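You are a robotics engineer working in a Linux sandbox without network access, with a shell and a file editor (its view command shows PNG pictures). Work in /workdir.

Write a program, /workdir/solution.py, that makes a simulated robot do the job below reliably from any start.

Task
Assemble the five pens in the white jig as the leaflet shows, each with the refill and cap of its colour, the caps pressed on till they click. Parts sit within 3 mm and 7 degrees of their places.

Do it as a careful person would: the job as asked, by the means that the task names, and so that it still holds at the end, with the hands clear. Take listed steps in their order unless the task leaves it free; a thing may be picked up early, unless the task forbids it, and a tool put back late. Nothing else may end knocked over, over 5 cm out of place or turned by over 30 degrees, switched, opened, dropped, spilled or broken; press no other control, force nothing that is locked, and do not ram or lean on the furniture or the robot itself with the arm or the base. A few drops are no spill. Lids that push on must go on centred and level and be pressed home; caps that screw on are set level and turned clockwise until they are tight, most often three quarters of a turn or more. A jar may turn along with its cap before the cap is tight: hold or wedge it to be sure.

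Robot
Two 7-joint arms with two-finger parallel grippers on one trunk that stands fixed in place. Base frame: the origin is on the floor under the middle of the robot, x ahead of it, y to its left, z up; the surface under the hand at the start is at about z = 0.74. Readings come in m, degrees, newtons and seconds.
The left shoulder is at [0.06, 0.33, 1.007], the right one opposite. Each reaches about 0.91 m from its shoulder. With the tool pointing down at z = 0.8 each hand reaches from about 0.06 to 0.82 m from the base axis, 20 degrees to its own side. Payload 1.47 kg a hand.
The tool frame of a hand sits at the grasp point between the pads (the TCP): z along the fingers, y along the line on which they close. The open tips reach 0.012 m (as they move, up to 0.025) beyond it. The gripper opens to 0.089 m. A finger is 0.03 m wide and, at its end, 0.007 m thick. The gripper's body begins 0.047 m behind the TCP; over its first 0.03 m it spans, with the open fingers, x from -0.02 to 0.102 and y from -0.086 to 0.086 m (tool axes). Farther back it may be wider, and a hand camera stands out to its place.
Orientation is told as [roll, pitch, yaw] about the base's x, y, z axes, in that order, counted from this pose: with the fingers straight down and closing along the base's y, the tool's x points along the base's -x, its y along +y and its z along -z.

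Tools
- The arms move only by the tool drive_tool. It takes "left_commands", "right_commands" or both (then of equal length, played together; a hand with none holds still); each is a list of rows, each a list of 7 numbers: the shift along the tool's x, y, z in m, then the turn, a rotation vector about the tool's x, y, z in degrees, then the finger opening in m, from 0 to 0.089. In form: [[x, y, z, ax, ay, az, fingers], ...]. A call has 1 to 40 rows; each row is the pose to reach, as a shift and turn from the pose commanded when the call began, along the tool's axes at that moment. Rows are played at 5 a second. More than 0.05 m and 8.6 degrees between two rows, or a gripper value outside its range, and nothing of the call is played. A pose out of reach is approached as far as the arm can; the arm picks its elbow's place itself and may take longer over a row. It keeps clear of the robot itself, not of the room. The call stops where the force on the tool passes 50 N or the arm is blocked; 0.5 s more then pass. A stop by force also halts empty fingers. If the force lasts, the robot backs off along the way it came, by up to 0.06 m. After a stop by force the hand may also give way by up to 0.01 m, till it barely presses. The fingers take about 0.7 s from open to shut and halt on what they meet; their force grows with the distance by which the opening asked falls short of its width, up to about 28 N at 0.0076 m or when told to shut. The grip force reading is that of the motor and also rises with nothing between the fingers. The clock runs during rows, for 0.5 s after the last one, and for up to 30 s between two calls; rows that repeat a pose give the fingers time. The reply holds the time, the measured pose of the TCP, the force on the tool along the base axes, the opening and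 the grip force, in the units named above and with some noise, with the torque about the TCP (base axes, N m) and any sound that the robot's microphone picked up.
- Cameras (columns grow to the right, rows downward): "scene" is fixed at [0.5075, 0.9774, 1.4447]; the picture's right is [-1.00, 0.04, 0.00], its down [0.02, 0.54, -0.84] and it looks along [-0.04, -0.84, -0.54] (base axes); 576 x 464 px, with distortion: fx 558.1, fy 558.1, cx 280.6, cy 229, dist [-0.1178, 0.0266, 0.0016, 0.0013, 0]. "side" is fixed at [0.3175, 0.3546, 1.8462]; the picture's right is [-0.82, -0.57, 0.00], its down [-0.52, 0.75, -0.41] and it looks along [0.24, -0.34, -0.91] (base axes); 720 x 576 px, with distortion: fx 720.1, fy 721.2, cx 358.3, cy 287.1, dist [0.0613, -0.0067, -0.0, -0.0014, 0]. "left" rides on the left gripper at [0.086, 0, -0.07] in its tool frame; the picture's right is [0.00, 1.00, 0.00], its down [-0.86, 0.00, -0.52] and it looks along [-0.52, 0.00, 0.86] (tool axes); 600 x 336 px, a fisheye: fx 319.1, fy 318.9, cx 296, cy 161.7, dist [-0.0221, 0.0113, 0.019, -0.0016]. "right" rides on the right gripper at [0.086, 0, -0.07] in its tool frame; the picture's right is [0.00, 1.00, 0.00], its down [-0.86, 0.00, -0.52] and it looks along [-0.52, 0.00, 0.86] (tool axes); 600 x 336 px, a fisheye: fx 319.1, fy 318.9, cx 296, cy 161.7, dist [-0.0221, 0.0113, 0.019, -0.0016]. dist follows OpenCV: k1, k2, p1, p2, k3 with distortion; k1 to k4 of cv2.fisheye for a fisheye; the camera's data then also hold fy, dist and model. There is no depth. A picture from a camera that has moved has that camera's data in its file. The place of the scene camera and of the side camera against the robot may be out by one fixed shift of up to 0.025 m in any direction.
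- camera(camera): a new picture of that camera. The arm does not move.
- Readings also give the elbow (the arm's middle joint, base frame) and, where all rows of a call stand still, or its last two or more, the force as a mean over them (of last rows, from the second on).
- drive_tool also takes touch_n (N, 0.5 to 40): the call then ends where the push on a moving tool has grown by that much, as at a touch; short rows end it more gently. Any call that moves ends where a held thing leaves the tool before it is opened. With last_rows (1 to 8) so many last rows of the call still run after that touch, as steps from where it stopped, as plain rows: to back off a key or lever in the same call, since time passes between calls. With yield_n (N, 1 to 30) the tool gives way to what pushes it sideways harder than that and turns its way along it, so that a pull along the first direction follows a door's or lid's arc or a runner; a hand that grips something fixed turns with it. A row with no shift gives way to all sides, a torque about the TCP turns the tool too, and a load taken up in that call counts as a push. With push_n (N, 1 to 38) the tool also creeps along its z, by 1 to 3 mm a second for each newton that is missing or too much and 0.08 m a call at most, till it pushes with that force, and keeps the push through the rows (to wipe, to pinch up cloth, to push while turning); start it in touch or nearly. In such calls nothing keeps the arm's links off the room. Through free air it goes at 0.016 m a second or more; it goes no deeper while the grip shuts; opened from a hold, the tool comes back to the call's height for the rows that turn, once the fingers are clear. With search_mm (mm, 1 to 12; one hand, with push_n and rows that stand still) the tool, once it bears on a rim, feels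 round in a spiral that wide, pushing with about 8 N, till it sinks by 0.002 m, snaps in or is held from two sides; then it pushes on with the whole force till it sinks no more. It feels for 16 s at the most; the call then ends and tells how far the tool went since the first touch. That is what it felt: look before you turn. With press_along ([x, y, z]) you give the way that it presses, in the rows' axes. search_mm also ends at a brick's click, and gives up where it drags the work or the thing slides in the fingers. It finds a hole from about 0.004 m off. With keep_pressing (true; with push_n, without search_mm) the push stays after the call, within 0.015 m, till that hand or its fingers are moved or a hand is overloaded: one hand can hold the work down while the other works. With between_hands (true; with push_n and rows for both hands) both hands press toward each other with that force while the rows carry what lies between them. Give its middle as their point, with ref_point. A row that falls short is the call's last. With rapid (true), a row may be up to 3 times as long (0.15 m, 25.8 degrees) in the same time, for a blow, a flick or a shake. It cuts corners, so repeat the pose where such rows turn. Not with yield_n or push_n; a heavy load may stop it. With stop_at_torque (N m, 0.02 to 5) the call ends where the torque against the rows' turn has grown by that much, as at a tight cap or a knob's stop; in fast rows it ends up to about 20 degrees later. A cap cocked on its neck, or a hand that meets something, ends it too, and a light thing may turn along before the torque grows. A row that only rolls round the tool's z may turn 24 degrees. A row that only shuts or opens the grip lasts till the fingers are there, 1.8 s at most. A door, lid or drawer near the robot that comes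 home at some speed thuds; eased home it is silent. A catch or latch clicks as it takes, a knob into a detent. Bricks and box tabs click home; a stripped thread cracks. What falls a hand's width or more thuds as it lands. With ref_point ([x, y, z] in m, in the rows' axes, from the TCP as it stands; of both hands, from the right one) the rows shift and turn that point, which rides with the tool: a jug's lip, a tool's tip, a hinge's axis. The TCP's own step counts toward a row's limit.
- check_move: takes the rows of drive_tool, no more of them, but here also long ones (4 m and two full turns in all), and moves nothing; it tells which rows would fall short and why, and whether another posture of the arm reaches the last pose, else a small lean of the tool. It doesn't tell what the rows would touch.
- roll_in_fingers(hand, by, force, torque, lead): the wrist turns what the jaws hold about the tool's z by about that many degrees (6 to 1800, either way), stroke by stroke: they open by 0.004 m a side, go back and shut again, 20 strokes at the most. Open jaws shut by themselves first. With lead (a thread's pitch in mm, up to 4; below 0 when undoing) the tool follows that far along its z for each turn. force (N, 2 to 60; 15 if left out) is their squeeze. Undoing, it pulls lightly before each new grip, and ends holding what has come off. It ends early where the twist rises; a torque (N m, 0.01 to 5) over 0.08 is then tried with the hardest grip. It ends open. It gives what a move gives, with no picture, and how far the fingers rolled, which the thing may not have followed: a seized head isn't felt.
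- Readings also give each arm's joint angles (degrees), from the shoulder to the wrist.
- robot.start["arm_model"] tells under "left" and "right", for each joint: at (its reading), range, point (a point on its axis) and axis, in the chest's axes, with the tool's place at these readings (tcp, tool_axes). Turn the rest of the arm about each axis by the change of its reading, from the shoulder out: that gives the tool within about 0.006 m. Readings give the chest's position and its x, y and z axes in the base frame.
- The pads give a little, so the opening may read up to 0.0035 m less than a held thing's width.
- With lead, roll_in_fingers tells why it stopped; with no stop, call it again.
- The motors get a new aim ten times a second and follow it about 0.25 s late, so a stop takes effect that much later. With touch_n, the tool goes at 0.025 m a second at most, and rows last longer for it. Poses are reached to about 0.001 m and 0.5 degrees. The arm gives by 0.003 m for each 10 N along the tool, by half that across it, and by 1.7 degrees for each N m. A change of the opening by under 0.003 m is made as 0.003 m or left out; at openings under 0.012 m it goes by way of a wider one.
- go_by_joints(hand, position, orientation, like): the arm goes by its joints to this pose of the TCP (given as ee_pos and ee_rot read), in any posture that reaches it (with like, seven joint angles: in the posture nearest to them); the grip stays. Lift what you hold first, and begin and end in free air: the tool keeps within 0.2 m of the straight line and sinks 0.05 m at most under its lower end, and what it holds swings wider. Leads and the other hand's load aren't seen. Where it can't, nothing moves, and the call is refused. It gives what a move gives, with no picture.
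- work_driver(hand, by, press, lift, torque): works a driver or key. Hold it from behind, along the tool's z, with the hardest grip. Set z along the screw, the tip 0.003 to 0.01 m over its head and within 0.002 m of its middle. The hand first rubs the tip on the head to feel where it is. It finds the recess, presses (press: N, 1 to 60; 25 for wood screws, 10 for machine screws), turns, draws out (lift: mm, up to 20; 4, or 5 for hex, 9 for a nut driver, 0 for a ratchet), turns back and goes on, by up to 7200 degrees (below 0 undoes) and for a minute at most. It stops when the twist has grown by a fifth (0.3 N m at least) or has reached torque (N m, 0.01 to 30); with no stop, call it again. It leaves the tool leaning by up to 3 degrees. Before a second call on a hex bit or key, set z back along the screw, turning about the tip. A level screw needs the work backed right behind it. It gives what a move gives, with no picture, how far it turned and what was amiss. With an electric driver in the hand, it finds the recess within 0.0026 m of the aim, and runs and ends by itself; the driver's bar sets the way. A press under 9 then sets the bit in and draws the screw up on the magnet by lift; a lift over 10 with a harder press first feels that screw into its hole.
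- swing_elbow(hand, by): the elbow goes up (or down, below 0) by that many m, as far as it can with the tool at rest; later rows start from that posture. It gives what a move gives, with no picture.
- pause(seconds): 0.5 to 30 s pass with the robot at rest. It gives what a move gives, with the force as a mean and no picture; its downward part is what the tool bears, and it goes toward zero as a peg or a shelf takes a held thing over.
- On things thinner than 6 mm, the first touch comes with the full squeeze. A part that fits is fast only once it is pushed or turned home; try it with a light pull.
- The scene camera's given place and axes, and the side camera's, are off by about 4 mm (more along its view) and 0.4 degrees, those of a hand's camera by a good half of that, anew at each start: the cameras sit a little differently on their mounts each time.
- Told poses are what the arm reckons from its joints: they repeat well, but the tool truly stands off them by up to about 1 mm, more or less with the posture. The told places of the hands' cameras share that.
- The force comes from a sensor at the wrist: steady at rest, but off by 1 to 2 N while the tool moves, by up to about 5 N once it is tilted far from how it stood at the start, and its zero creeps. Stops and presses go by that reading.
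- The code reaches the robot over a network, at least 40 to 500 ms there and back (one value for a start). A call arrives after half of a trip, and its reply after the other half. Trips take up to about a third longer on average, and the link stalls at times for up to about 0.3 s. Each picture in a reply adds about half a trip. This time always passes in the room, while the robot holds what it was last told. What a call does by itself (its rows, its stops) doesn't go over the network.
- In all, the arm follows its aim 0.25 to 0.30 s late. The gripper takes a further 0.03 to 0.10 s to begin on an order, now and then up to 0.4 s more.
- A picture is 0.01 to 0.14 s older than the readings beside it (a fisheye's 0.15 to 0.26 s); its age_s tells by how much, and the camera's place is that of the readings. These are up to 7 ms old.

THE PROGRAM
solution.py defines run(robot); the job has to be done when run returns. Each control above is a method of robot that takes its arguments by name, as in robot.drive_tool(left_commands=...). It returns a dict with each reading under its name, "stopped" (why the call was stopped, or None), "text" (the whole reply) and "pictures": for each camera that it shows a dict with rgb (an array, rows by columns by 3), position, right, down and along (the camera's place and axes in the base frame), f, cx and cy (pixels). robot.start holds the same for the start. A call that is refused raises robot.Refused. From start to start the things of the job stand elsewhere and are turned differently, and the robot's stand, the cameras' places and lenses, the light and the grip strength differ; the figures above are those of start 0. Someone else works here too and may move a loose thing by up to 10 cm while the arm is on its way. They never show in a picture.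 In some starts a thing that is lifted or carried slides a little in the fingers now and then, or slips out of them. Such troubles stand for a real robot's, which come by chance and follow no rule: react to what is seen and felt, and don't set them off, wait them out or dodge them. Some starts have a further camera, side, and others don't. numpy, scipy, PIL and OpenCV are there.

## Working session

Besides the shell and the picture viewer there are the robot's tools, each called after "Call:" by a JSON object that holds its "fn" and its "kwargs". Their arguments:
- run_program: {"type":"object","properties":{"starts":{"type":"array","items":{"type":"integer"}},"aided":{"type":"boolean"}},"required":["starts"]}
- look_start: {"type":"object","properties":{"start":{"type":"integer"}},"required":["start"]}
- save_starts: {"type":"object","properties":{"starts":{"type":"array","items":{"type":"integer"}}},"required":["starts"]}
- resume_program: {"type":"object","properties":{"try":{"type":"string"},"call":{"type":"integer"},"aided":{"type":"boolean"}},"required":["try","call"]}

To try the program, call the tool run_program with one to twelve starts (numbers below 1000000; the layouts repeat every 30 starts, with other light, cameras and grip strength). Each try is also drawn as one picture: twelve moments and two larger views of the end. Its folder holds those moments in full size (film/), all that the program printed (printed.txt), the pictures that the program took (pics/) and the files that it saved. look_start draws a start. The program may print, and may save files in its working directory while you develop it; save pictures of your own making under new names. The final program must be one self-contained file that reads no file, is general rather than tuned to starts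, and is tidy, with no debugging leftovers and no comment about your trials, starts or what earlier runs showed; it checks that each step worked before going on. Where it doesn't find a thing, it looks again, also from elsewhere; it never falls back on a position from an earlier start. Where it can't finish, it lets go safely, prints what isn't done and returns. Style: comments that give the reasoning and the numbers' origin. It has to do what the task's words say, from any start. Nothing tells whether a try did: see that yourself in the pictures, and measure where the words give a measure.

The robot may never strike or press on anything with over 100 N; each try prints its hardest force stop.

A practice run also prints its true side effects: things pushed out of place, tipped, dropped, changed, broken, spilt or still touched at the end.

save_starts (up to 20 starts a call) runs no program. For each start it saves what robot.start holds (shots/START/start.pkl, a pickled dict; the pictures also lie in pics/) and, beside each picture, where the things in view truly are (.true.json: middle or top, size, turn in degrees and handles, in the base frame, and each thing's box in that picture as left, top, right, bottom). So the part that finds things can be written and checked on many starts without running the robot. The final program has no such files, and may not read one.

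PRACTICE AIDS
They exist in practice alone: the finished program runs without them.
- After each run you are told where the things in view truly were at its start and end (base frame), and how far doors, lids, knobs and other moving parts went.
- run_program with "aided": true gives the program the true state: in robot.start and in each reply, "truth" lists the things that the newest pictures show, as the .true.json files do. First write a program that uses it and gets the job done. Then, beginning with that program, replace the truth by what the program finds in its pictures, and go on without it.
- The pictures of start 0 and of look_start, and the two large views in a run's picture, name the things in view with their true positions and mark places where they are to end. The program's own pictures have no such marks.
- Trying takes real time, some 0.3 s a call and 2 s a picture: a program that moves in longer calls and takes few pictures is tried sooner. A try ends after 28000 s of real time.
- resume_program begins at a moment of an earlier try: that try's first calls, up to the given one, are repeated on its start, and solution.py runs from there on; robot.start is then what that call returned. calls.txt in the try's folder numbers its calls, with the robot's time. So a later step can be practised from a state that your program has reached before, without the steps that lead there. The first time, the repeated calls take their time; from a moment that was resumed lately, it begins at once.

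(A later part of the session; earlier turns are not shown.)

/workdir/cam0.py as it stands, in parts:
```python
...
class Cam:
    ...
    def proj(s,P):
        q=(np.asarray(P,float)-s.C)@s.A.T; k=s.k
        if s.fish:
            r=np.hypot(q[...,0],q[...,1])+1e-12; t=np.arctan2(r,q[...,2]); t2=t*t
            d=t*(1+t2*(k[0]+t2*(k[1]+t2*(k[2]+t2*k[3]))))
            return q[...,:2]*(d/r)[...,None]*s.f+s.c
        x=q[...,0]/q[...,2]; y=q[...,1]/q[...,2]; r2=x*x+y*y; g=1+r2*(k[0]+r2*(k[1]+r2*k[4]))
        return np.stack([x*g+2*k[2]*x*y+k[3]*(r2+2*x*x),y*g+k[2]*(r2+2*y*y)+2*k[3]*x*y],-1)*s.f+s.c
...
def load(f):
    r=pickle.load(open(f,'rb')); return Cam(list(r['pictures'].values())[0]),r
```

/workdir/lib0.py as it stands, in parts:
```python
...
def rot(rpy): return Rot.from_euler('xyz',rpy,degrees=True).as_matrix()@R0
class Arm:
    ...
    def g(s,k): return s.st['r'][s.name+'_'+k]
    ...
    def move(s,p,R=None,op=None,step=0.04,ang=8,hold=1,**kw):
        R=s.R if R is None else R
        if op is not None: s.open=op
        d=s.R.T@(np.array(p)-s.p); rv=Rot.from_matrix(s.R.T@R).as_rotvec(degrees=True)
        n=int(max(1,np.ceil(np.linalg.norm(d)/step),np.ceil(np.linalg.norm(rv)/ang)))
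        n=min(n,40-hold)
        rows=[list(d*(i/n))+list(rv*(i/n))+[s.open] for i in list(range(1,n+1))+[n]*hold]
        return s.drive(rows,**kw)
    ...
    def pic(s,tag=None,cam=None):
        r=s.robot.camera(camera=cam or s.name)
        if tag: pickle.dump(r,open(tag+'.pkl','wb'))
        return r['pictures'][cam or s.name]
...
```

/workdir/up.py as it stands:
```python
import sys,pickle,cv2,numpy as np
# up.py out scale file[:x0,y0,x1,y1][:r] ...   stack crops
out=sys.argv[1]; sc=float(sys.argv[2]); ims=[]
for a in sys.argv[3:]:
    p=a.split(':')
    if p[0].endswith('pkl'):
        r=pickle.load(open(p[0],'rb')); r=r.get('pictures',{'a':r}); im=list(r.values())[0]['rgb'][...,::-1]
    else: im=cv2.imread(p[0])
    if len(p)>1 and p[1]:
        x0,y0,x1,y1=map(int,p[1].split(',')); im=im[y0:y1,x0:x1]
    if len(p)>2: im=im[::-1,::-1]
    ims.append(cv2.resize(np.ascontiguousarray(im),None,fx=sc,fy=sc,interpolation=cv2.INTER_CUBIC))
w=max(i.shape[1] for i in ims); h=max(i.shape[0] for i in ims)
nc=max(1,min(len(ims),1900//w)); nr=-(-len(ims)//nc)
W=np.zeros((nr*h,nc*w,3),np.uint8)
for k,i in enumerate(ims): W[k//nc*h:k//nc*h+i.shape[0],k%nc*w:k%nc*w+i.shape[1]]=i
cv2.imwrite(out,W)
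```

View /workdir/tmp/a.png

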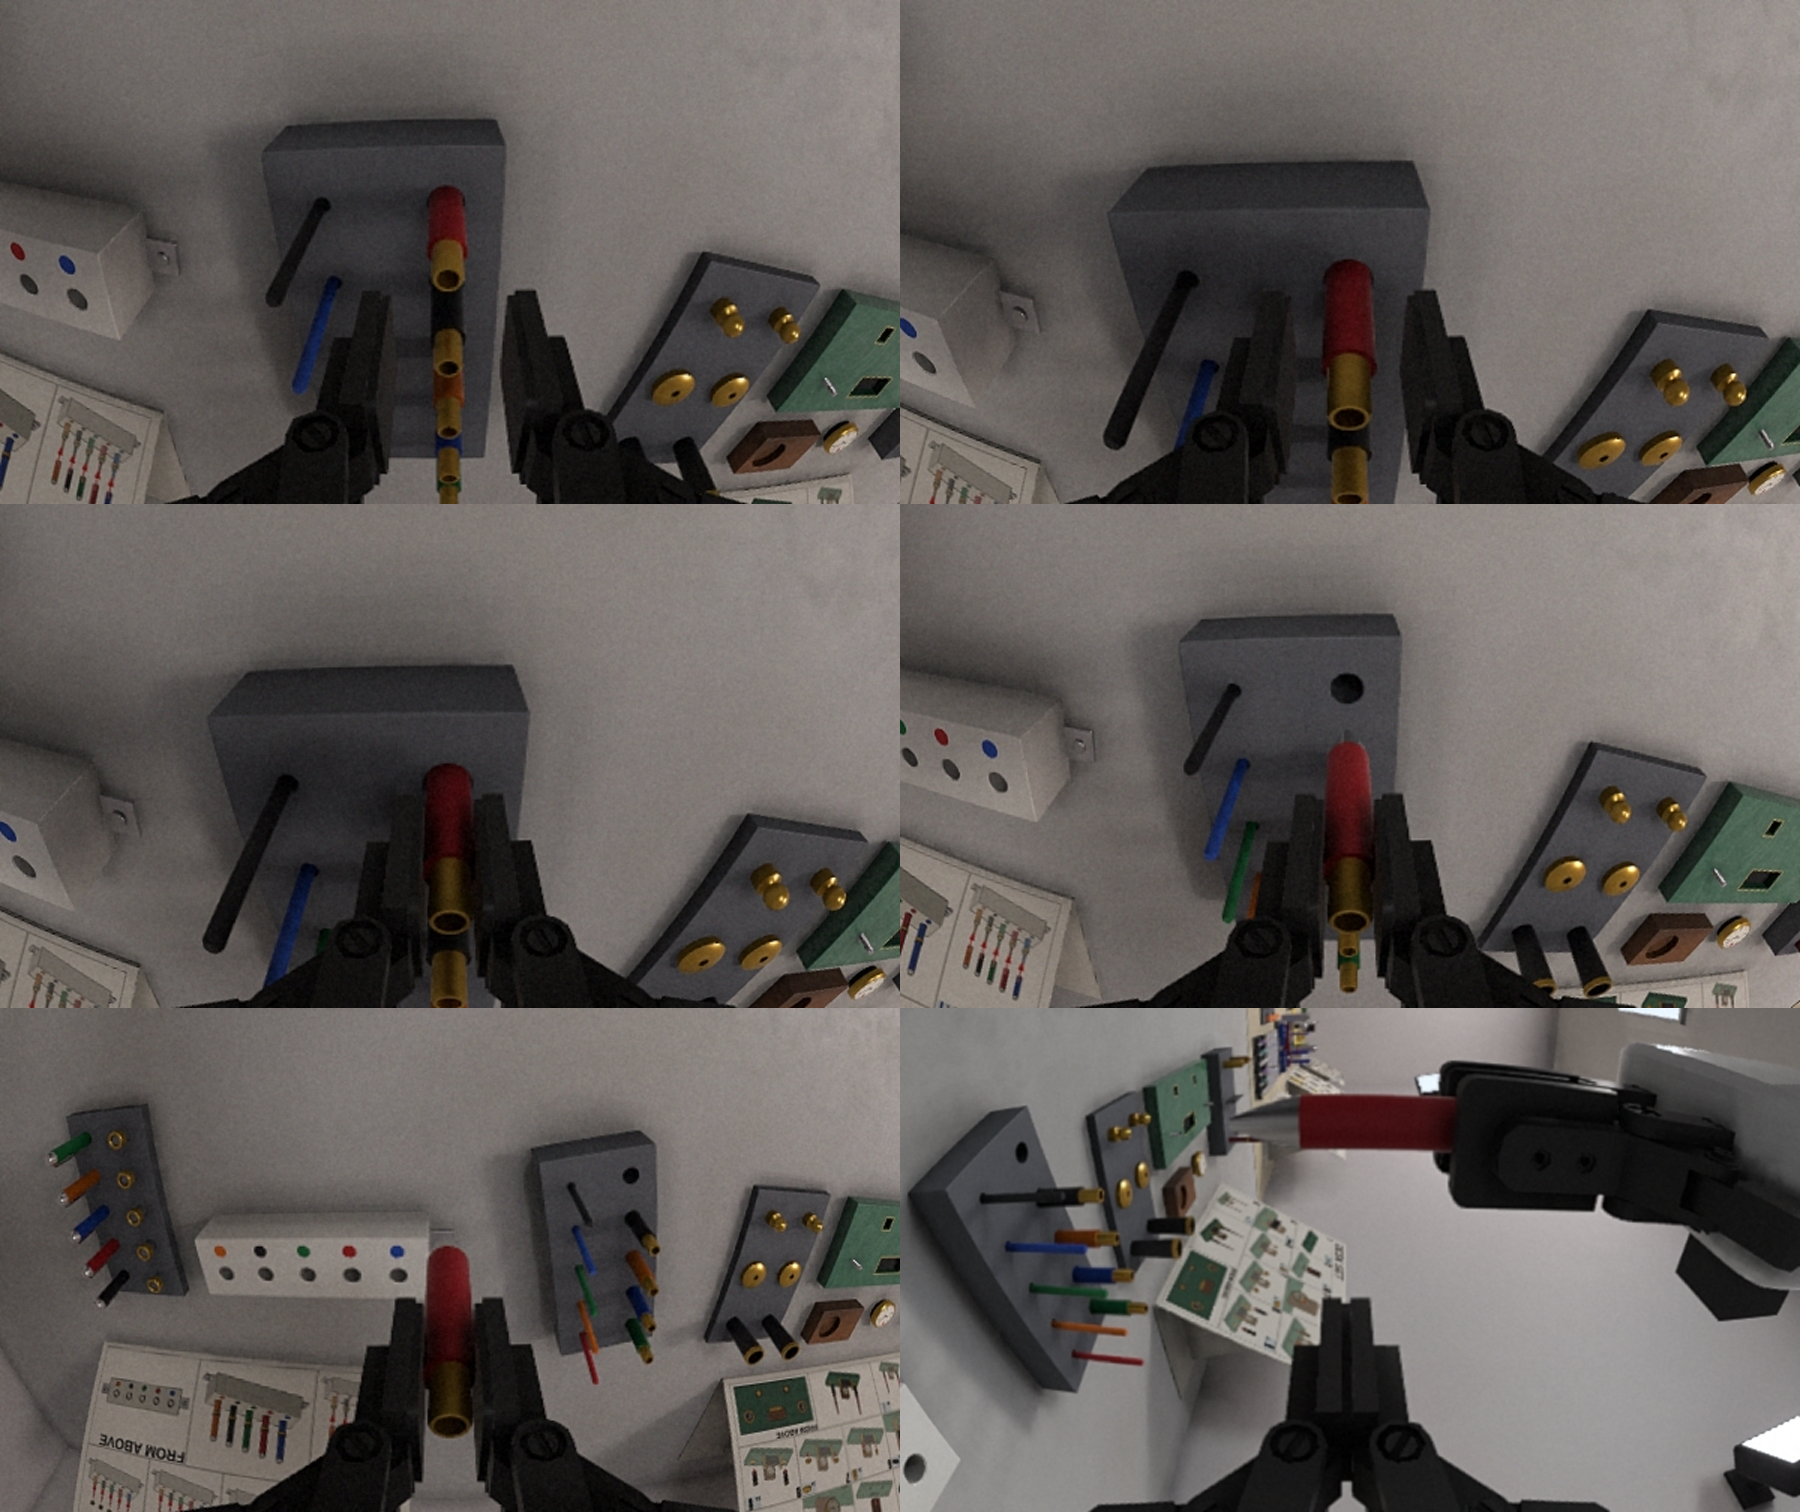

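View /workdir/tmp/b.png

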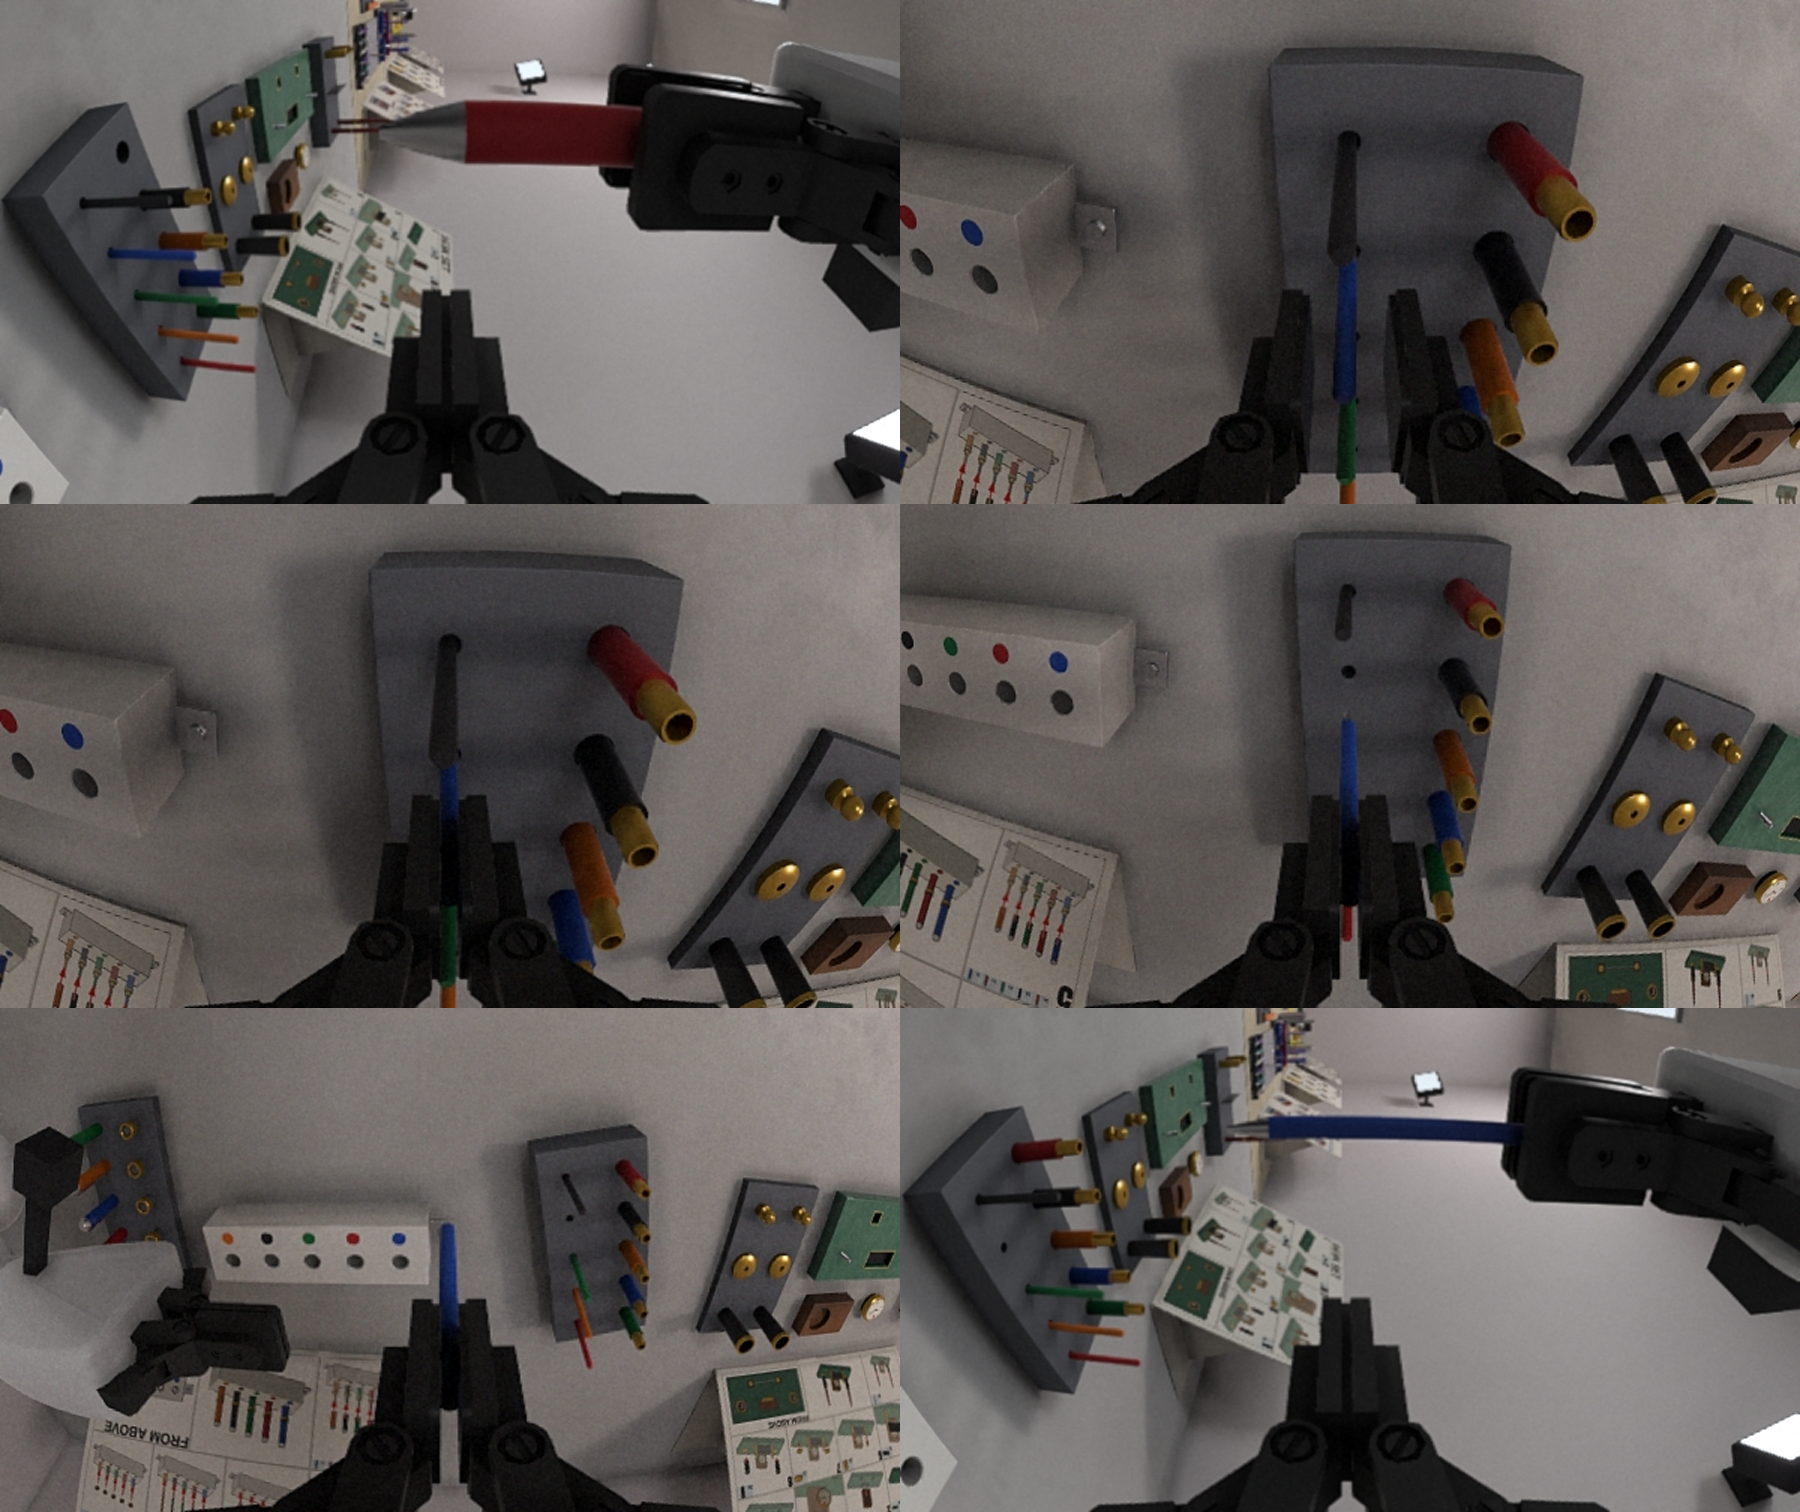

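```bash
cd /workdir; python3 - <<'EOF'
import pickle,glob
for f in sorted(glob.glob('runs/00[34]_start0/*.pkl')):
    r=pickle.load(open(f,'rb')); h=list(r['pictures'])[0]
    if h+'_ee_pos' in r: print(f,h,r[h+'_ee_pos'],r[h+'_ee_rot'],r[h+'_joint angles'])
    else: print(f,list(r))
EOF
cat lib0.py > solution.py; cat >> solution.py <<'EOF'
def run(robot):
    st={'r':robot.start}
    L=Arm(robot,'left',st); R=Arm(robot,'right',st)
    Z=rot([0,0,0])
    def tour(A,tag,c,views):
        for i,(dx,dy,z,o) in enumerate(views):
            A.move([c[0]+dx,c[1]+dy,z],rot(o),hold=2,ang=6); p=A.pic()
            print(tag,i,A.g('ee_pos'),A.g('ee_rot'),A.g('joint angles'))
            pickle.dump(dict(pictures={A.name:p},r={k:v for k,v in st['r'].items() if k!='pictures'}),open(f'{tag}{i:02d}.pkl','wb'))
    V=[(-0.03,0,0.95,[0,0,0]),(0,0,0.86,[0,0,0]),(0,0,0.86,[0,0,-30]),(0,0,0.86,[0,0,-60]),(0,0,0.86,[0,0,30]),(0,0,0.86,[0,0,60]),(0,0,0.88,[0,-20,0]),(0,0,0.88,[0,20,0]),(0,0.06,0.88,[0,0,0]),(0,-0.06,0.88,[0,0,0]),(0.05,0,0.9,[0,0,0]),(0,0,0.95,[0,0,0])]
    tour(R,'RJ',(0.63,-0.02),V)
    V2=[(-0.05,0,0.95,[0,0,0]),(0,0,0.87,[0,0,0]),(0,0,0.87,[0,0,-35]),(0,0,0.87,[0,0,-80]),(0,0,0.87,[0,0,40]),(-0.06,0.025,0.86,[0,0,0]),(-0.06,-0.025,0.86,[0,0,0]),(0.06,0,0.87,[0,0,0]),(-0.1,0,1.0,[0,0,0])]
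    tour(R,'RR',(0.588,-0.23),V2)
    tour(L,'LR',(0.63,0.24),[(a,b,z+0.025,o) for a,b,z,o in V2])
    tour(L,'LJ',(0.63,-0.02),V)
EOF
```

```text
runs/003_start0/bar1.pkl ['stopped', 'text', 'taken', 'truth', 'pictures']
runs/003_start0/bar2.pkl ['stopped', 'text', 'taken', 'truth', 'pictures']
runs/003_start0/caps1.pkl ['stopped', 'text', 'taken', 'truth', 'pictures']
runs/003_start0/caps2.pkl ['stopped', 'text', 'taken', 'truth', 'pictures']
runs/003_start0/caps3.pkl ['stopped', 'text', 'taken', 'truth', 'pictures']
runs/003_start0/caps4.pkl ['stopped', 'text', 'taken', 'truth', 'pictures']
runs/003_start0/caps5.pkl ['stopped', 'text', 'taken', 'truth', 'pictures']
runs/003_start0/jig_hi.pkl ['stopped', 'text', 'taken', 'truth', 'pictures']
runs/003_start0/jig_lo.pkl ['stopped', 'text', 'taken', 'truth', 'pictures']
runs/003_start0/leaf1.pkl ['stopped', 'text', 'taken', 'truth', 'pictures']
runs/003_start0/leaf2.pkl ['stopped', 'text', 'taken', 'truth', 'pictures']
runs/003_start0/leaf3.pkl ['stopped', 'text', 'taken', 'truth', 'pictures']
runs/004_start0/b0.pkl ['stopped', 'text', 'taken', 'truth', 'pictures']
runs/004_start0/b1.pkl ['stopped', 'text', 'taken', 'truth', 'pictures']
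runs/004_start0/b2.pkl ['stopped', 'text', 'taken', 'truth', 'pictures']
runs/004_start0/b3.pkl ['stopped', 'text', 'taken', 'truth', 'pictures']
runs/004_start0/b4.pkl ['stopped', 'text', 'taken', 'truth', 'pictures']
runs/004_start0/b5.pkl ['stopped', 'text', 'taken', 'truth', 'pictures']
runs/004_start0/b6.pkl ['stopped', 'text', 'taken', 'truth', 'pictures']
runs/004_start0/r1.pkl ['stopped', 'text', 'taken', 'truth', 'pictures']
runs/004_start0/r2.pkl ['stopped', 'text', 'taken', 'truth', 'pictures']
runs/004_start0/r3.pkl ['stopped', 'text', 'taken', 'truth', 'pictures']
runs/004_start0/r4.pkl ['stopped', 'text', 'taken', 'truth', 'pictures']
runs/004_start0/r5.pkl ['stopped', 'text', 'taken', 'truth', 'pictures']
runs/004_start0/r6.pkl ['stopped', 'text', 'taken', 'truth', 'pictures']
```

Call:
{"fn": "run_program", "kwargs": {"starts": [0], "aided": true}}

```text
start 0: the program ran to its end; ended at 106 s after 84 calls; force stops 0; side effects: none; picture: runs/005_start0/film.png
truly, at the start (base frame, m): pen barrel middle [0.666, 0.277, 0.789], turned -78.0 degrees; pen refill middle [0.599, 0.208, 0.795], turned -78.0 degrees; centre ring middle [0.508, -0.201, 0.768], turned -92.0 degrees; pen barrel middle [0.549, 0.251, 0.789], turned -78.0 degrees; pen refill middle [0.717, 0.234, 0.795], turned -78.0 degrees; centre ring middle [0.548, -0.202, 0.768], turned -92.0 degrees; pen barrel middle [0.705, 0.286, 0.789], turned -78.0 degrees; pen refill middle [0.638, 0.217, 0.795], turned -78.0 degrees; centre ring middle [0.588, -0.203, 0.768], turned -92.0 degrees; pen barrel middle [0.588, 0.26, 0.789], turned -78.0 degrees; pen refill middle [0.56, 0.199, 0.795], turned -78.0 degrees; centre ring middle [0.628, -0.205, 0.768],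 turned -92.0 degrees; pen barrel middle [0.627, 0.269, 0.789], turned -78.0 degrees; pen refill middle [0.678, 0.226, 0.795], turned -78.0 degrees; centre ring middle [0.668, -0.206, 0.768], turned -92.0 degrees; pen cap middle [0.588, -0.255, 0.784], turned -92.0 degrees
truly, at the end (base frame, m): pen barrel middle [0.666, 0.277, 0.789], turned -78.0 degrees; pen refill middle [0.599, 0.208, 0.795], turned -78.0 degrees; centre ring middle [0.508, -0.201, 0.768], turned -92.0 degrees; pen barrel middle [0.549, 0.251, 0.789], turned -78.0 degrees; pen refill middle [0.717, 0.234, 0.795], turned -78.0 degrees; centre ring middle [0.548, -0.202, 0.768], turned -92.0 degrees; pen barrel middle [0.705, 0.286, 0.789], turned -78.0 degrees; pen refill middle [0.638, 0.217, 0.795], turned -78.0 degrees; centre ring middle [0.588, -0.203, 0.768], turned -92.0 degrees; pen barrel middle [0.588, 0.26, 0.789], turned -78.0 degrees; pen refill middle [0.56, 0.199, 0.795], turned -78.0 degrees; centre ring middle [0.628, -0.205, 0.768], turned -92.0 degrees; pen barrel middle [0.627, 0.269, 0.789], turned -78.0 degrees; pen refill middle [0.678, 0.226, 0.795], turned -78.0 degrees; centre ring middle [0.668, -0.206, 0.768], turned -92.0 degrees; pen cap middle [0.588, -0.255, 0.784], turned -92.0 degrees
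4.0, -45.0]
RR 4 [0.5882, -0.23, 0.8699] [0.2, 0.0, 40.1] [-48.4, 90.7, 106.3, 102.8, -86.9, 106.0, -165.3]
RR 5 [0.5282, -0.2056, 0.8601] [-0.1, -0.3, 0.2] [-52.8, 92.2, 105.9, 116.0, -85.2, 105.2, -116.7]
RR 6 [0.5271, -0.2545, 0.8597] [0.0, 0.3, 0.2] [-59.5, 93.7, 106.8, 117.9, -85.2, 106.7, -121.6]
RR 7 [0.6489, -0.2311, 0.8706] [0.0, 0.0, -0.4] [-39.9, 88.4, 104.8, 87.2, -89.2, 104.8, -132.1]
RR 8 [0.4872, -0.2296, 0.9994] [0.1, 0.0, 0.1] [-53.7, 83.4, 122.3, 112.2, -69.9, 116.6, -114.9]
LR 0 [0.5797, 0.2401, 0.9747] [0.0, 0.1, -0.1] [-107.4, -31.5, 102.6, 100.7, 31.9, 74.3, 167.6]
LR 1 [0.6301, 0.2402, 0.8954] [0.0, 0.0, -0.1] [-121.8, -43.6, 114.4, 94.4, 41.9, 70.2, 163.3]
LR 2 [0.63, 0.2396, 0.895] [0.1, -0.3, -34.7] [-124.8, -38.8, 120.8, 95.5, 36.0, 66.5, 131.8]
LR 3 [0.6301, 0.2396, 0.8945] [-0.2, 0.1, -80.0] [-129.6, -35.1, 128.0, 95.4, 30.0, 64.7, 90.0]
LR 4 [0.6292, 0.2412, 0.8953] [-0.1, 0.0, 26.8] [-120.5, -91.5, 68.6, 91.4, 91.2, 111.4, 175.5]
LR 5 [0.5693, 0.2653, 0.8851] [0.0, 0.1, 0.1] [-112.4, -95.1, 68.2, 107.5, 88.4, 112.3, 140.9]
LR 6 [0.5699, 0.2153, 0.8849] [0.1, 0.0, -0.3] [-108.6, -95.9, 67.6, 105.5, 89.7, 113.0, 146.7]
LR 7 [0.6899, 0.2402, 0.8955] [-0.3, -0.2, 0.2] [-131.9, -88.0, 70.5, 72.9, 94.3, 109.2, 155.8]
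LR 8 [0.531, 0.2397, 1.0252] [0.2, -0.1, 0.1] [-112.6, -84.7, 54.0, 100.1, 76.4, 123.8, 141.4]
LJ 0 [0.5875, 0.0246, 0.962] [0.0, 0.2, -0.4] [-109.0, -84.1, 64.5, 74.3, 91.1, 116.3, 175.2]
LJ 1 [0.5881, 0.0215, 0.9577] [0.0, 0.2, -0.4] [-109.0, -84.3, 64.9, 74.1, 91.3, 115.9, 175.6]
LJ 2 [0.6297, -0.0197, 0.8594] [0.0, 0.1, -29.9] [-114.5, -89.4, 73.0, 62.6, 97.4, 105.4, 153.9]
LJ 3 [0.6301, -0.0197, 0.86] [0.0, 0.0, -60.1] [-114.7, -90.0, 71.8, 62.7, 98.6, 106.0, 123.8]
LJ 4 [0.6295, -0.0205, 0.8598] [0.0, -0.2, -8.4] [-113.4, -85.8, 79.0, 62.8, 91.3, 101.6, 175.2]
LJ 5 [0.6299, -0.02, 0.8601] [0.0, -0.2, -8.4] [-113.4, -85.8, 78.9, 62.8, 91.3, 101.5, 175.1]
LJ 6 [0.6292, -0.0201, 0.8698] [0.4, -9.9, -4.5] [-103.4, -89.1, 76.6, 77.0, 92.5, 93.4, 175.3]
LJ 7 [0.6284, -0.0207, 0.8702] [0.4, -9.8, -4.5] [-102.8, -86.7, 79.4, 77.0, 89.5, 91.2, 175.3]
LJ 8 [0.6299, 0.0407, 0.8799] [0.0, 0.0, 0.2] [-111.3, -81.8, 81.4, 72.8, 84.7, 100.6, 175.0]
LJ 9 [0.6302, 0.036, 0.88] [0.0, 0.0, 0.2] [-112.1, -85.0, 77.2, 71.9, 89.1, 103.8, 175.5]
LJ 10 [0.6308, 0.0345, 0.8799] [0.0, 0.0, -0.3] [-112.6, -86.2, 75.4, 71.5, 91.0, 105.0, 175.3]
LJ 11 [0.6307, 0.0333, 0.8808] [-0.1, 0.0, -0.3] [-112.3, -84.9, 77.1, 71.3, 89.3, 103.8, 175.4]
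```

```bash
cd /workdir; F=runs/005_start0; head -18 $F/printed.txt; python3 up.py tmp/a.png 1 $F/RR0?.pkl $F/LR0?.pkl
```

```text
RJ 0 [0.5998, -0.02, 0.9494] [0.0, 0.0, 0.0] [52.7, 35.1, -32.9, 76.5, 18.9, 73.8, -160.7]
RJ 1 [0.6297, -0.0203, 0.8604] [-0.1, 0.0, 0.0] [47.6, 44.6, -28.5, 75.2, 21.5, 65.6, -162.8]
RJ 2 [0.6303, -0.0199, 0.8596] [0.0, 0.0, -29.9] [50.9, 46.3, -34.0, 74.8, 26.2, 66.7, -135.2]
RJ 3 [0.6302, -0.0194, 0.8603] [0.1, 0.0, -59.9] [54.2, 48.1, -39.6, 74.4, 30.7, 68.0, -107.3]
RJ 4 [0.6304, -0.0209, 0.8602] [0.1, 0.1, 29.8] [18.2, 42.2, 15.0, 75.4, -11.1, 63.9, -175.4]
RJ 5 [0.6285, -0.0188, 0.8605] [-0.2, 0.0, 55.4] [-11.4, 85.7, 100.5, 71.1, -89.5, 101.4, -175.2]
RJ 6 [0.6315, -0.0213, 0.8792] [0.1, -19.7, -0.2] [-22.1, 84.5, 99.1, 93.6, -102.7, 92.3, -109.2]
RJ 7 [0.6285, -0.0214, 0.8801] [0.2, 15.8, 0.1] [11.6, 80.5, 99.0, 26.7, -82.9, 114.6, -138.0]
RJ 8 [0.6297, 0.0412, 0.88] [0.0, 0.1, 0.1] [2.3, 81.2, 97.0, 54.8, -86.6, 100.9, -122.1]
RJ 9 [0.63, -0.0808, 0.8802] [-0.1, 0.2, -0.2] [-21.3, 84.2, 101.8, 78.5, -86.4, 102.8, -121.6]
RJ 10 [0.6801, -0.0199, 0.8997] [0.0, -0.1, -0.1] [2.1, 79.1, 96.9, 44.0, -87.4, 102.5, -132.8]
RJ 11 [0.6304, -0.0202, 0.9504] [0.0, -0.1, -0.1] [-6.8, 76.8, 103.2, 61.2, -84.5, 107.7, -123.1]
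RR 0 [0.538, -0.23, 0.9502] [0.0, -0.1, -0.1] [-51.2, 85.9, 115.3, 107.9, -77.7, 112.5, -119.9]
RR 1 [0.5882, -0.2299, 0.8699] [0.0, 0.2, 0.2] [-48.3, 90.6, 106.2, 102.7, -86.8, 106.1, -125.4]
RR 2 [0.5877, -0.23, 0.8701] [-0.1, -0.2, -34.9] [-48.6, 89.9, 105.7, 103.1, -86.4, 105.4, -90.2]
RR 3 [0.5879, -0.2297, 0.8698] [0.1, 0.1, -80.2] [-49.1, 88.7, 104.8, 103.1, -85.3, 104.0, -45.0]
RR 4 [0.5882, -0.23, 0.8699] [0.2, 0.0, 40.1] [-48.4, 90.7, 106.3, 102.8, -86.9, 106.0, -165.3]
RR 5 [0.5282, -0.2056, 0.8601] [-0.1, -0.3, 0.2] [-52.8, 92.2, 105.9, 116.0, -85.2, 105.2, -116.7]
```

View /workdir/tmp/a.png

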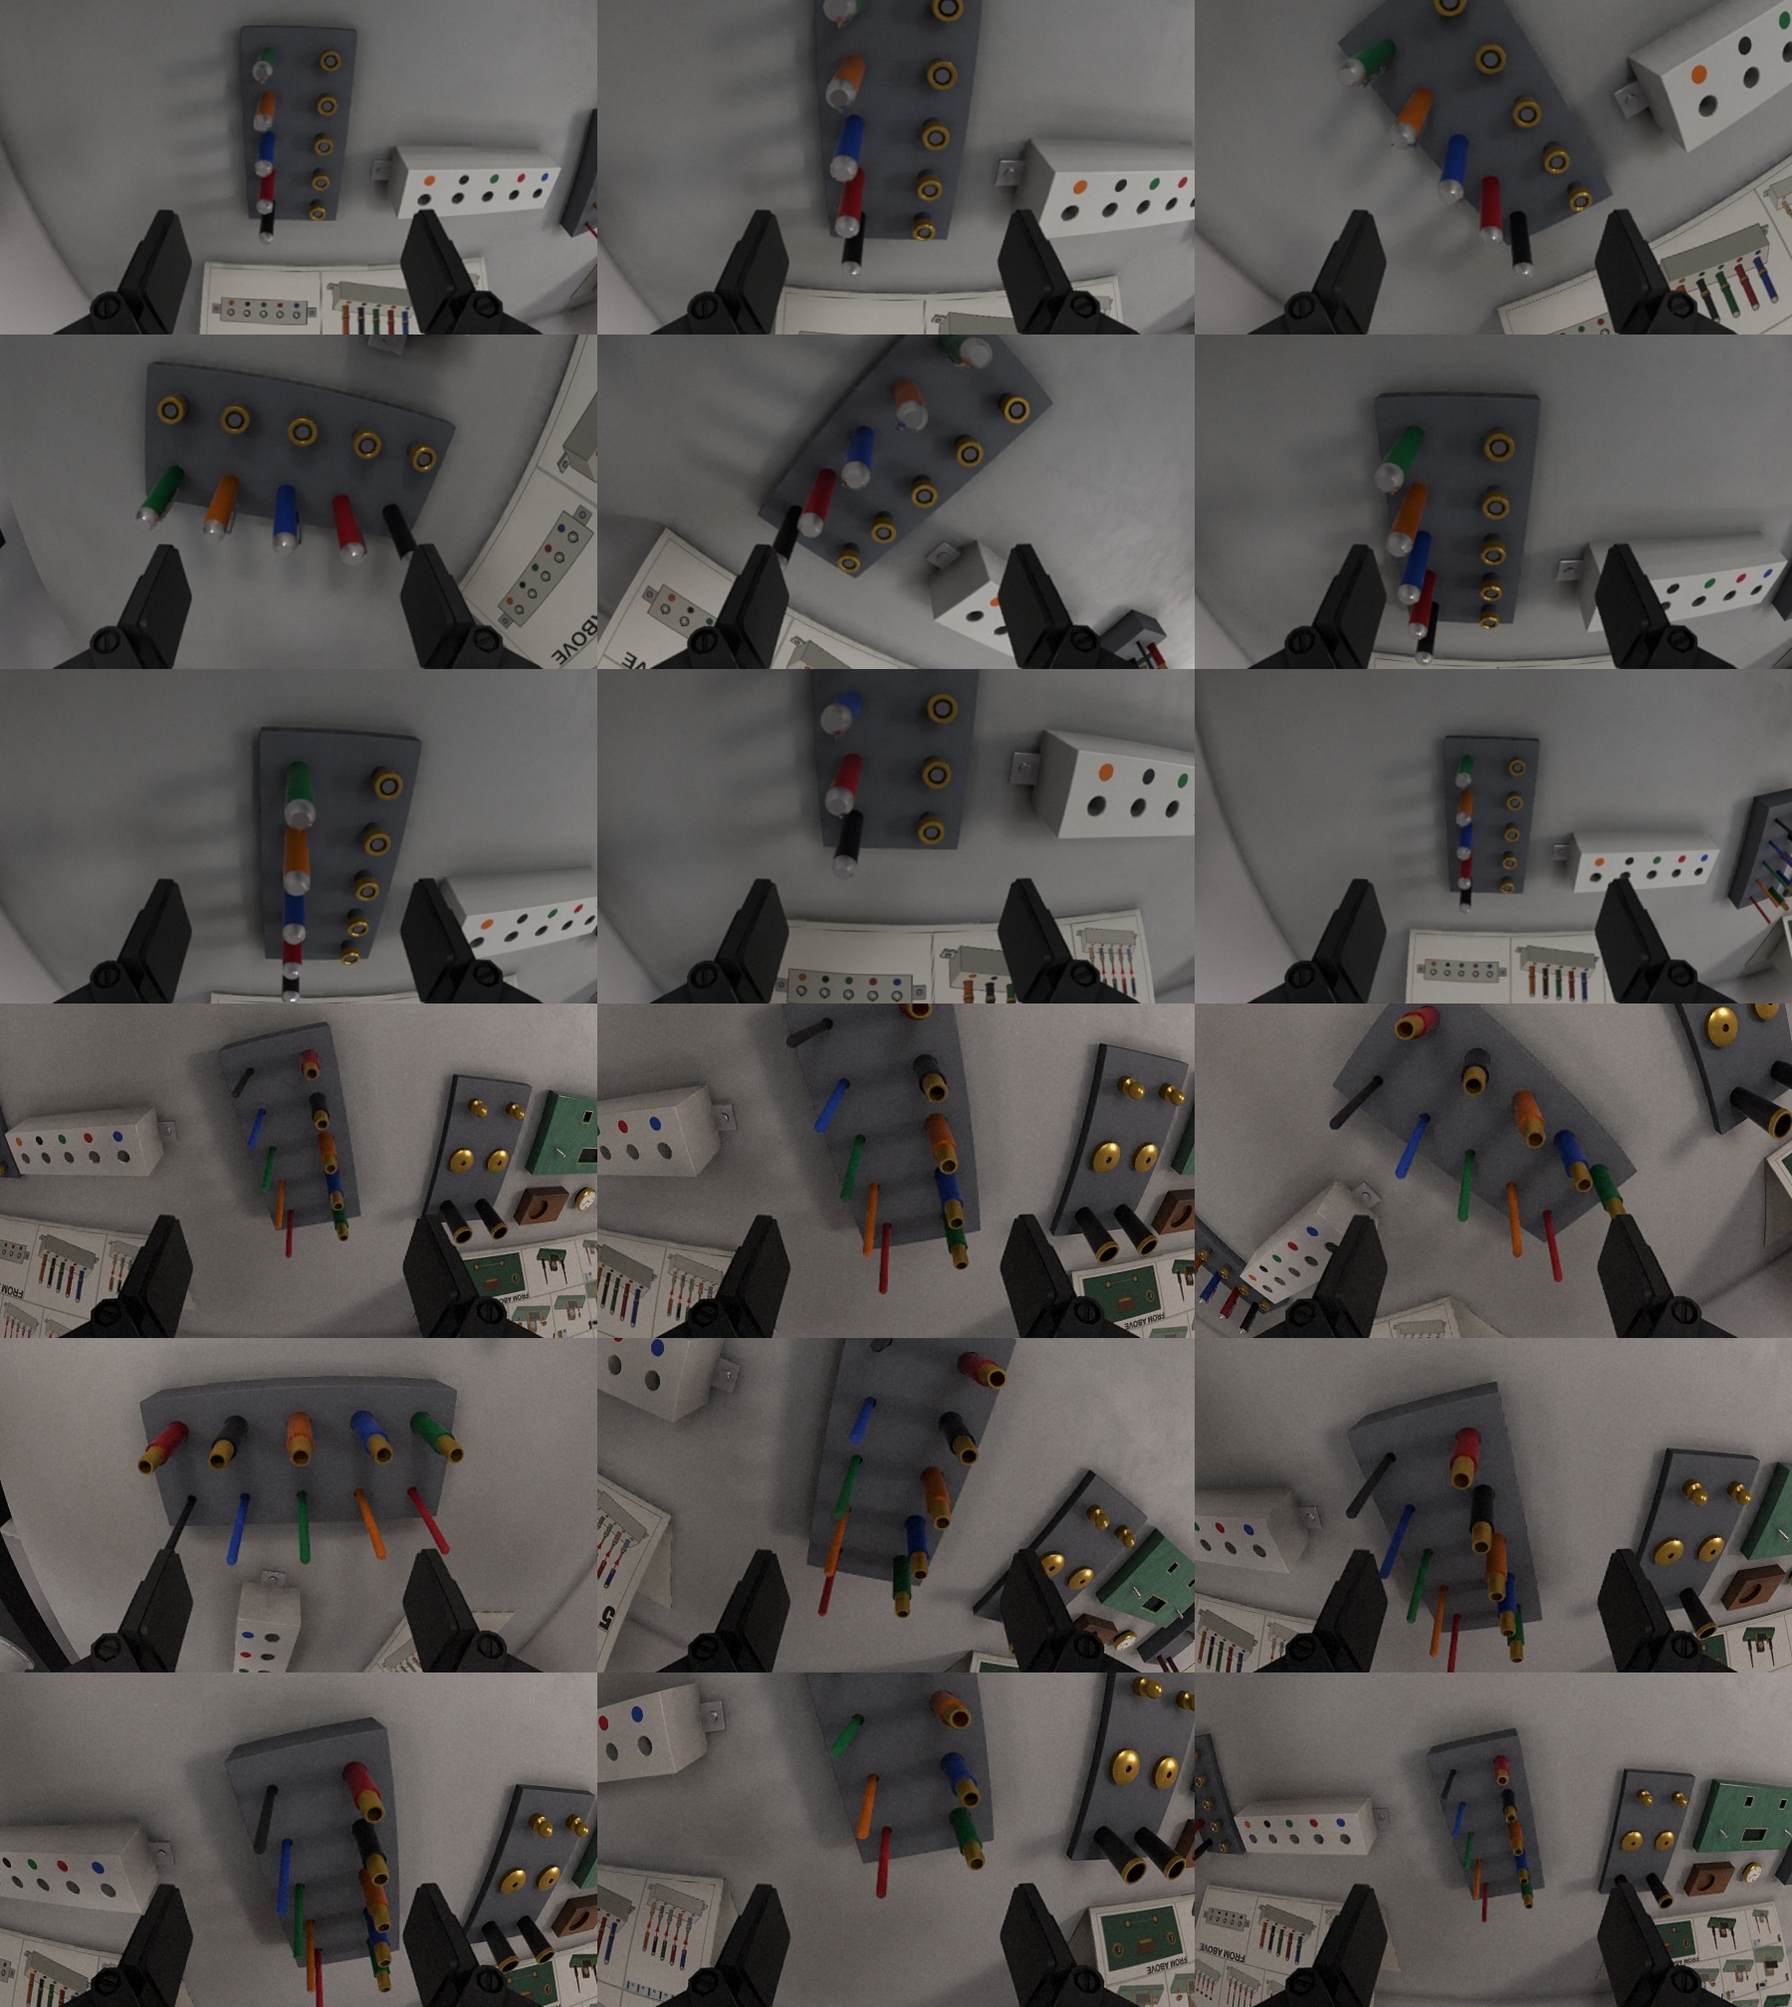

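View /workdir/runs/005_start0/film.png

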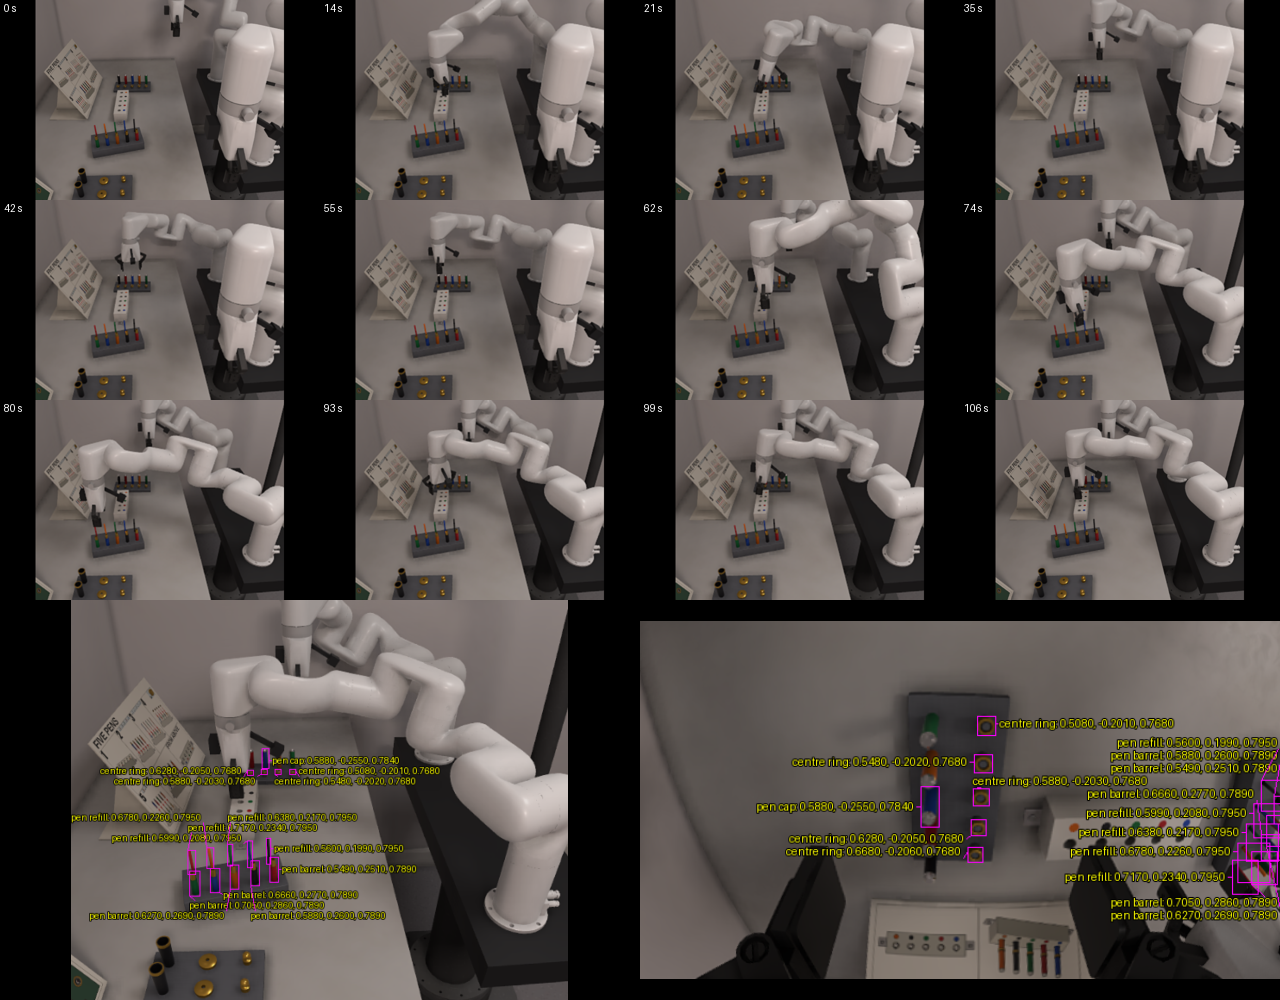

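```bash
cd /workdir; cat > geo1.py <<'EOF'
from cam0 import *
import glob, copy
from scipy.optimize import least_squares
from scipy.spatial.transform import Rotation as Rot
def corr(c,m):
    c=copy.copy(c); c.C=c.C+m[:3]@c.A; c.A=Rot.from_rotvec(m[3:6]).as_matrix().T@c.A; return c
def samp(c,P,img):
    uv=c.proj(P).astype(np.float32); sh=uv.shape[:-1]; uv=uv.reshape(sh[0],-1,2)
    o=cv2.remap(img,uv[...,0],uv[...,1],cv2.INTER_CUBIC,borderValue=np.nan)
    return o.reshape(sh+o.shape[2:])
def circ(c,img,P,r0,w,sign=1):
    P=np.array(P,float)
    for it in range(4):
        a=np.linspace(0,2*np.pi,48,endpoint=False); n=np.stack([np.cos(a),np.sin(a),0*a],1)
        t=np.linspace(-w,w,41)
        v=samp(c,P+n[:,None]*(r0+t)[None,:,None],img)
        if np.isnan(v).any(): return None
        g=np.maximum(sign*np.gradient(v,axis=1),0); g=np.maximum(g-0.4*g.max(1,keepdims=True),0)+1e-9
        rr=r0+(g*t).sum(1)/g.sum(1)
        A=np.c_[n[:,:2],np.ones(48)]; s=np.linalg.lstsq(A,rr,rcond=None)[0]
        P[:2]+=s[:2]
    return P,s[2],np.std(rr-A@s)
if __name__=='__main__':
  for h in 'RL':
    cs=[load(f)[0] for f in sorted(glob.glob(f'runs/005_start0/{h}J*.pkl'))]
    m=np.zeros(6); J=np.array([0.612,-0.02,0.0,0.04,0.022])
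    def pts(J):
        k=np.arange(-2,3)*J[3]; q=np.r_[np.c_[0*k,k],np.c_[0*k+J[4],k]]
        c,s=np.cos(J[2]),np.sin(J[2]); q=q@np.array([[c,s],[-s,c]])+J[:2]
        return np.c_[q,np.full(10,0.79)]
    for it in range(4):
        obs=[]
        for i,c0 in enumerate(cs):
            c=corr(c0,m); img=np.log(c.rgb.astype(np.float32).min(2)+30)
            img=c.rgb.astype(np.float32).min(2)
            for j,P in enumerate(pts(J)):
                o=circ(c,img,P,0.006 if j<5 else 0.0075,0.005 if it<1 else 0.002)
                if o and o[2]<0.0004: obs.append((i,j,c.proj(o[0]),o[1],o[2]))
        def res(x):
            cc=[corr(c,x[:6]) for c in cs]; P=pts(x[6:])
            return np.concatenate([cc[i].proj(P[j])-uv for i,j,uv,_,_ in obs])
        s=least_squares(res,np.r_[m,J],loss='soft_l1',f_scale=0.3,x_scale=0.001); m=s.x[:6]; J=s.x[6:]
        print(h,len(obs),(m[:3]*1000).round(2),np.degrees(m[3:]).round(2),J.round(5),s.fun.std())
    o=np.array([(i,j,r,e) for i,j,_,r,e in obs]); f=s.fun.reshape(-1,2)
    print('r dot',np.median(o[o[:,1]<5,2]),'hole',np.median(o[o[:,1]>=5,2]))
    for i in range(len(cs)): print(i,(o[:,0]==i).sum(),f[o[:,0]==i].mean(0).round(2),f[o[:,0]==i].std(0).round(2))
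    np.save(f'tmp/m{h}.npy',m)
EOF
python3 geo1.py
```

```text
R 117 [-1.21  0.08 -5.85] [ 0.02  0.28 -0.08] [ 0.61343 -0.02005  0.00365  0.03996  0.02355] 0.3335694627720832
R 119 [-1.24  0.08 -5.88] [ 0.02  0.29 -0.08] [ 0.61341 -0.02005  0.00356  0.03996  0.02356] 0.3310464669304846
R 119 [-1.24  0.08 -5.88] [ 0.02  0.29 -0.08] [ 0.61341 -0.02005  0.00356  0.03996  0.02356] 0.33085351262009877
R 119 [-1.24  0.08 -5.88] [ 0.02  0.29 -0.08] [ 0.61341 -0.02005  0.00356  0.03996  0.02356] 0.33098127302409364
r dot 0.00580249053665111 hole 0.007372106900470521
0 10 [0.49 0.11] [0.15 0.07]
1 10 [0.11 0.35] [0.22 0.14]
2 10 [ 0.33 -0.39] [0.31 0.25]
3 9 [-0.16  0.21] [0.4 0.4]
4 10 [ 0.3  -0.13] [0.19 0.18]
5 10 [-0.27 -0.05] [0.2  0.18]
6 10 [-0.14  0.38] [0.19 0.28]
7 10 [ 0.14 -0.43] [0.21 0.11]
8 10 [-0.15 -0.11] [0.26 0.11]
9 10 [-0.05  0.21] [0.15 0.1 ]
10 10 [-0.15 -0.24] [0.23 0.12]
11 10 [-0.36  0.09] [0.11 0.04]
L 118 [-1.4   0.59 -4.74] [0.14 0.06 0.04] [ 0.61341 -0.01974  0.00135  0.03988  0.02339] 0.40555313851689917
L 118 [-1.4   0.59 -4.74] [0.14 0.06 0.04] [ 0.6134  -0.01974  0.00134  0.03988  0.02339] 0.4064916410670593
L 118 [-1.4   0.59 -4.74] [0.14 0.06 0.04] [ 0.6134  -0.01974  0.00134  0.03988  0.02339] 0.40654971445178884
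L 118 [-1.4   0.59 -4.74] [0.14 0.06 0.04] [ 0.6134  -0.01974  0.00134  0.03988  0.02339] 0.40646508449158153
r dot 0.005844680278091445 hole 0.007361114997146208
0 10 [ 0.29 -0.29] [0.25 0.11]
1 10 [-0.09  0.16] [0.15 0.08]
2 9 [ 0.61 -0.14] [0.31 0.15]
3 9 [-0.27  0.22] [0.39 0.36]
4 10 [ 0.07 -0.47] [0.31 0.2 ]
5 10 [0.43 0.28] [0.37 0.14]
6 10 [-0.83  0.59] [0.27 0.18]
7 10 [-0.17  0.  ] [0.26 0.17]
8 10 [ 0.01 -0.02] [0.3  0.11]
9 10 [0.14 0.13] [0.34 0.07]
10 10 [-0.2   0.01] [0.35 0.08]
11 10 [-0.21 -0.4 ] [0.27 0.1 ]
```

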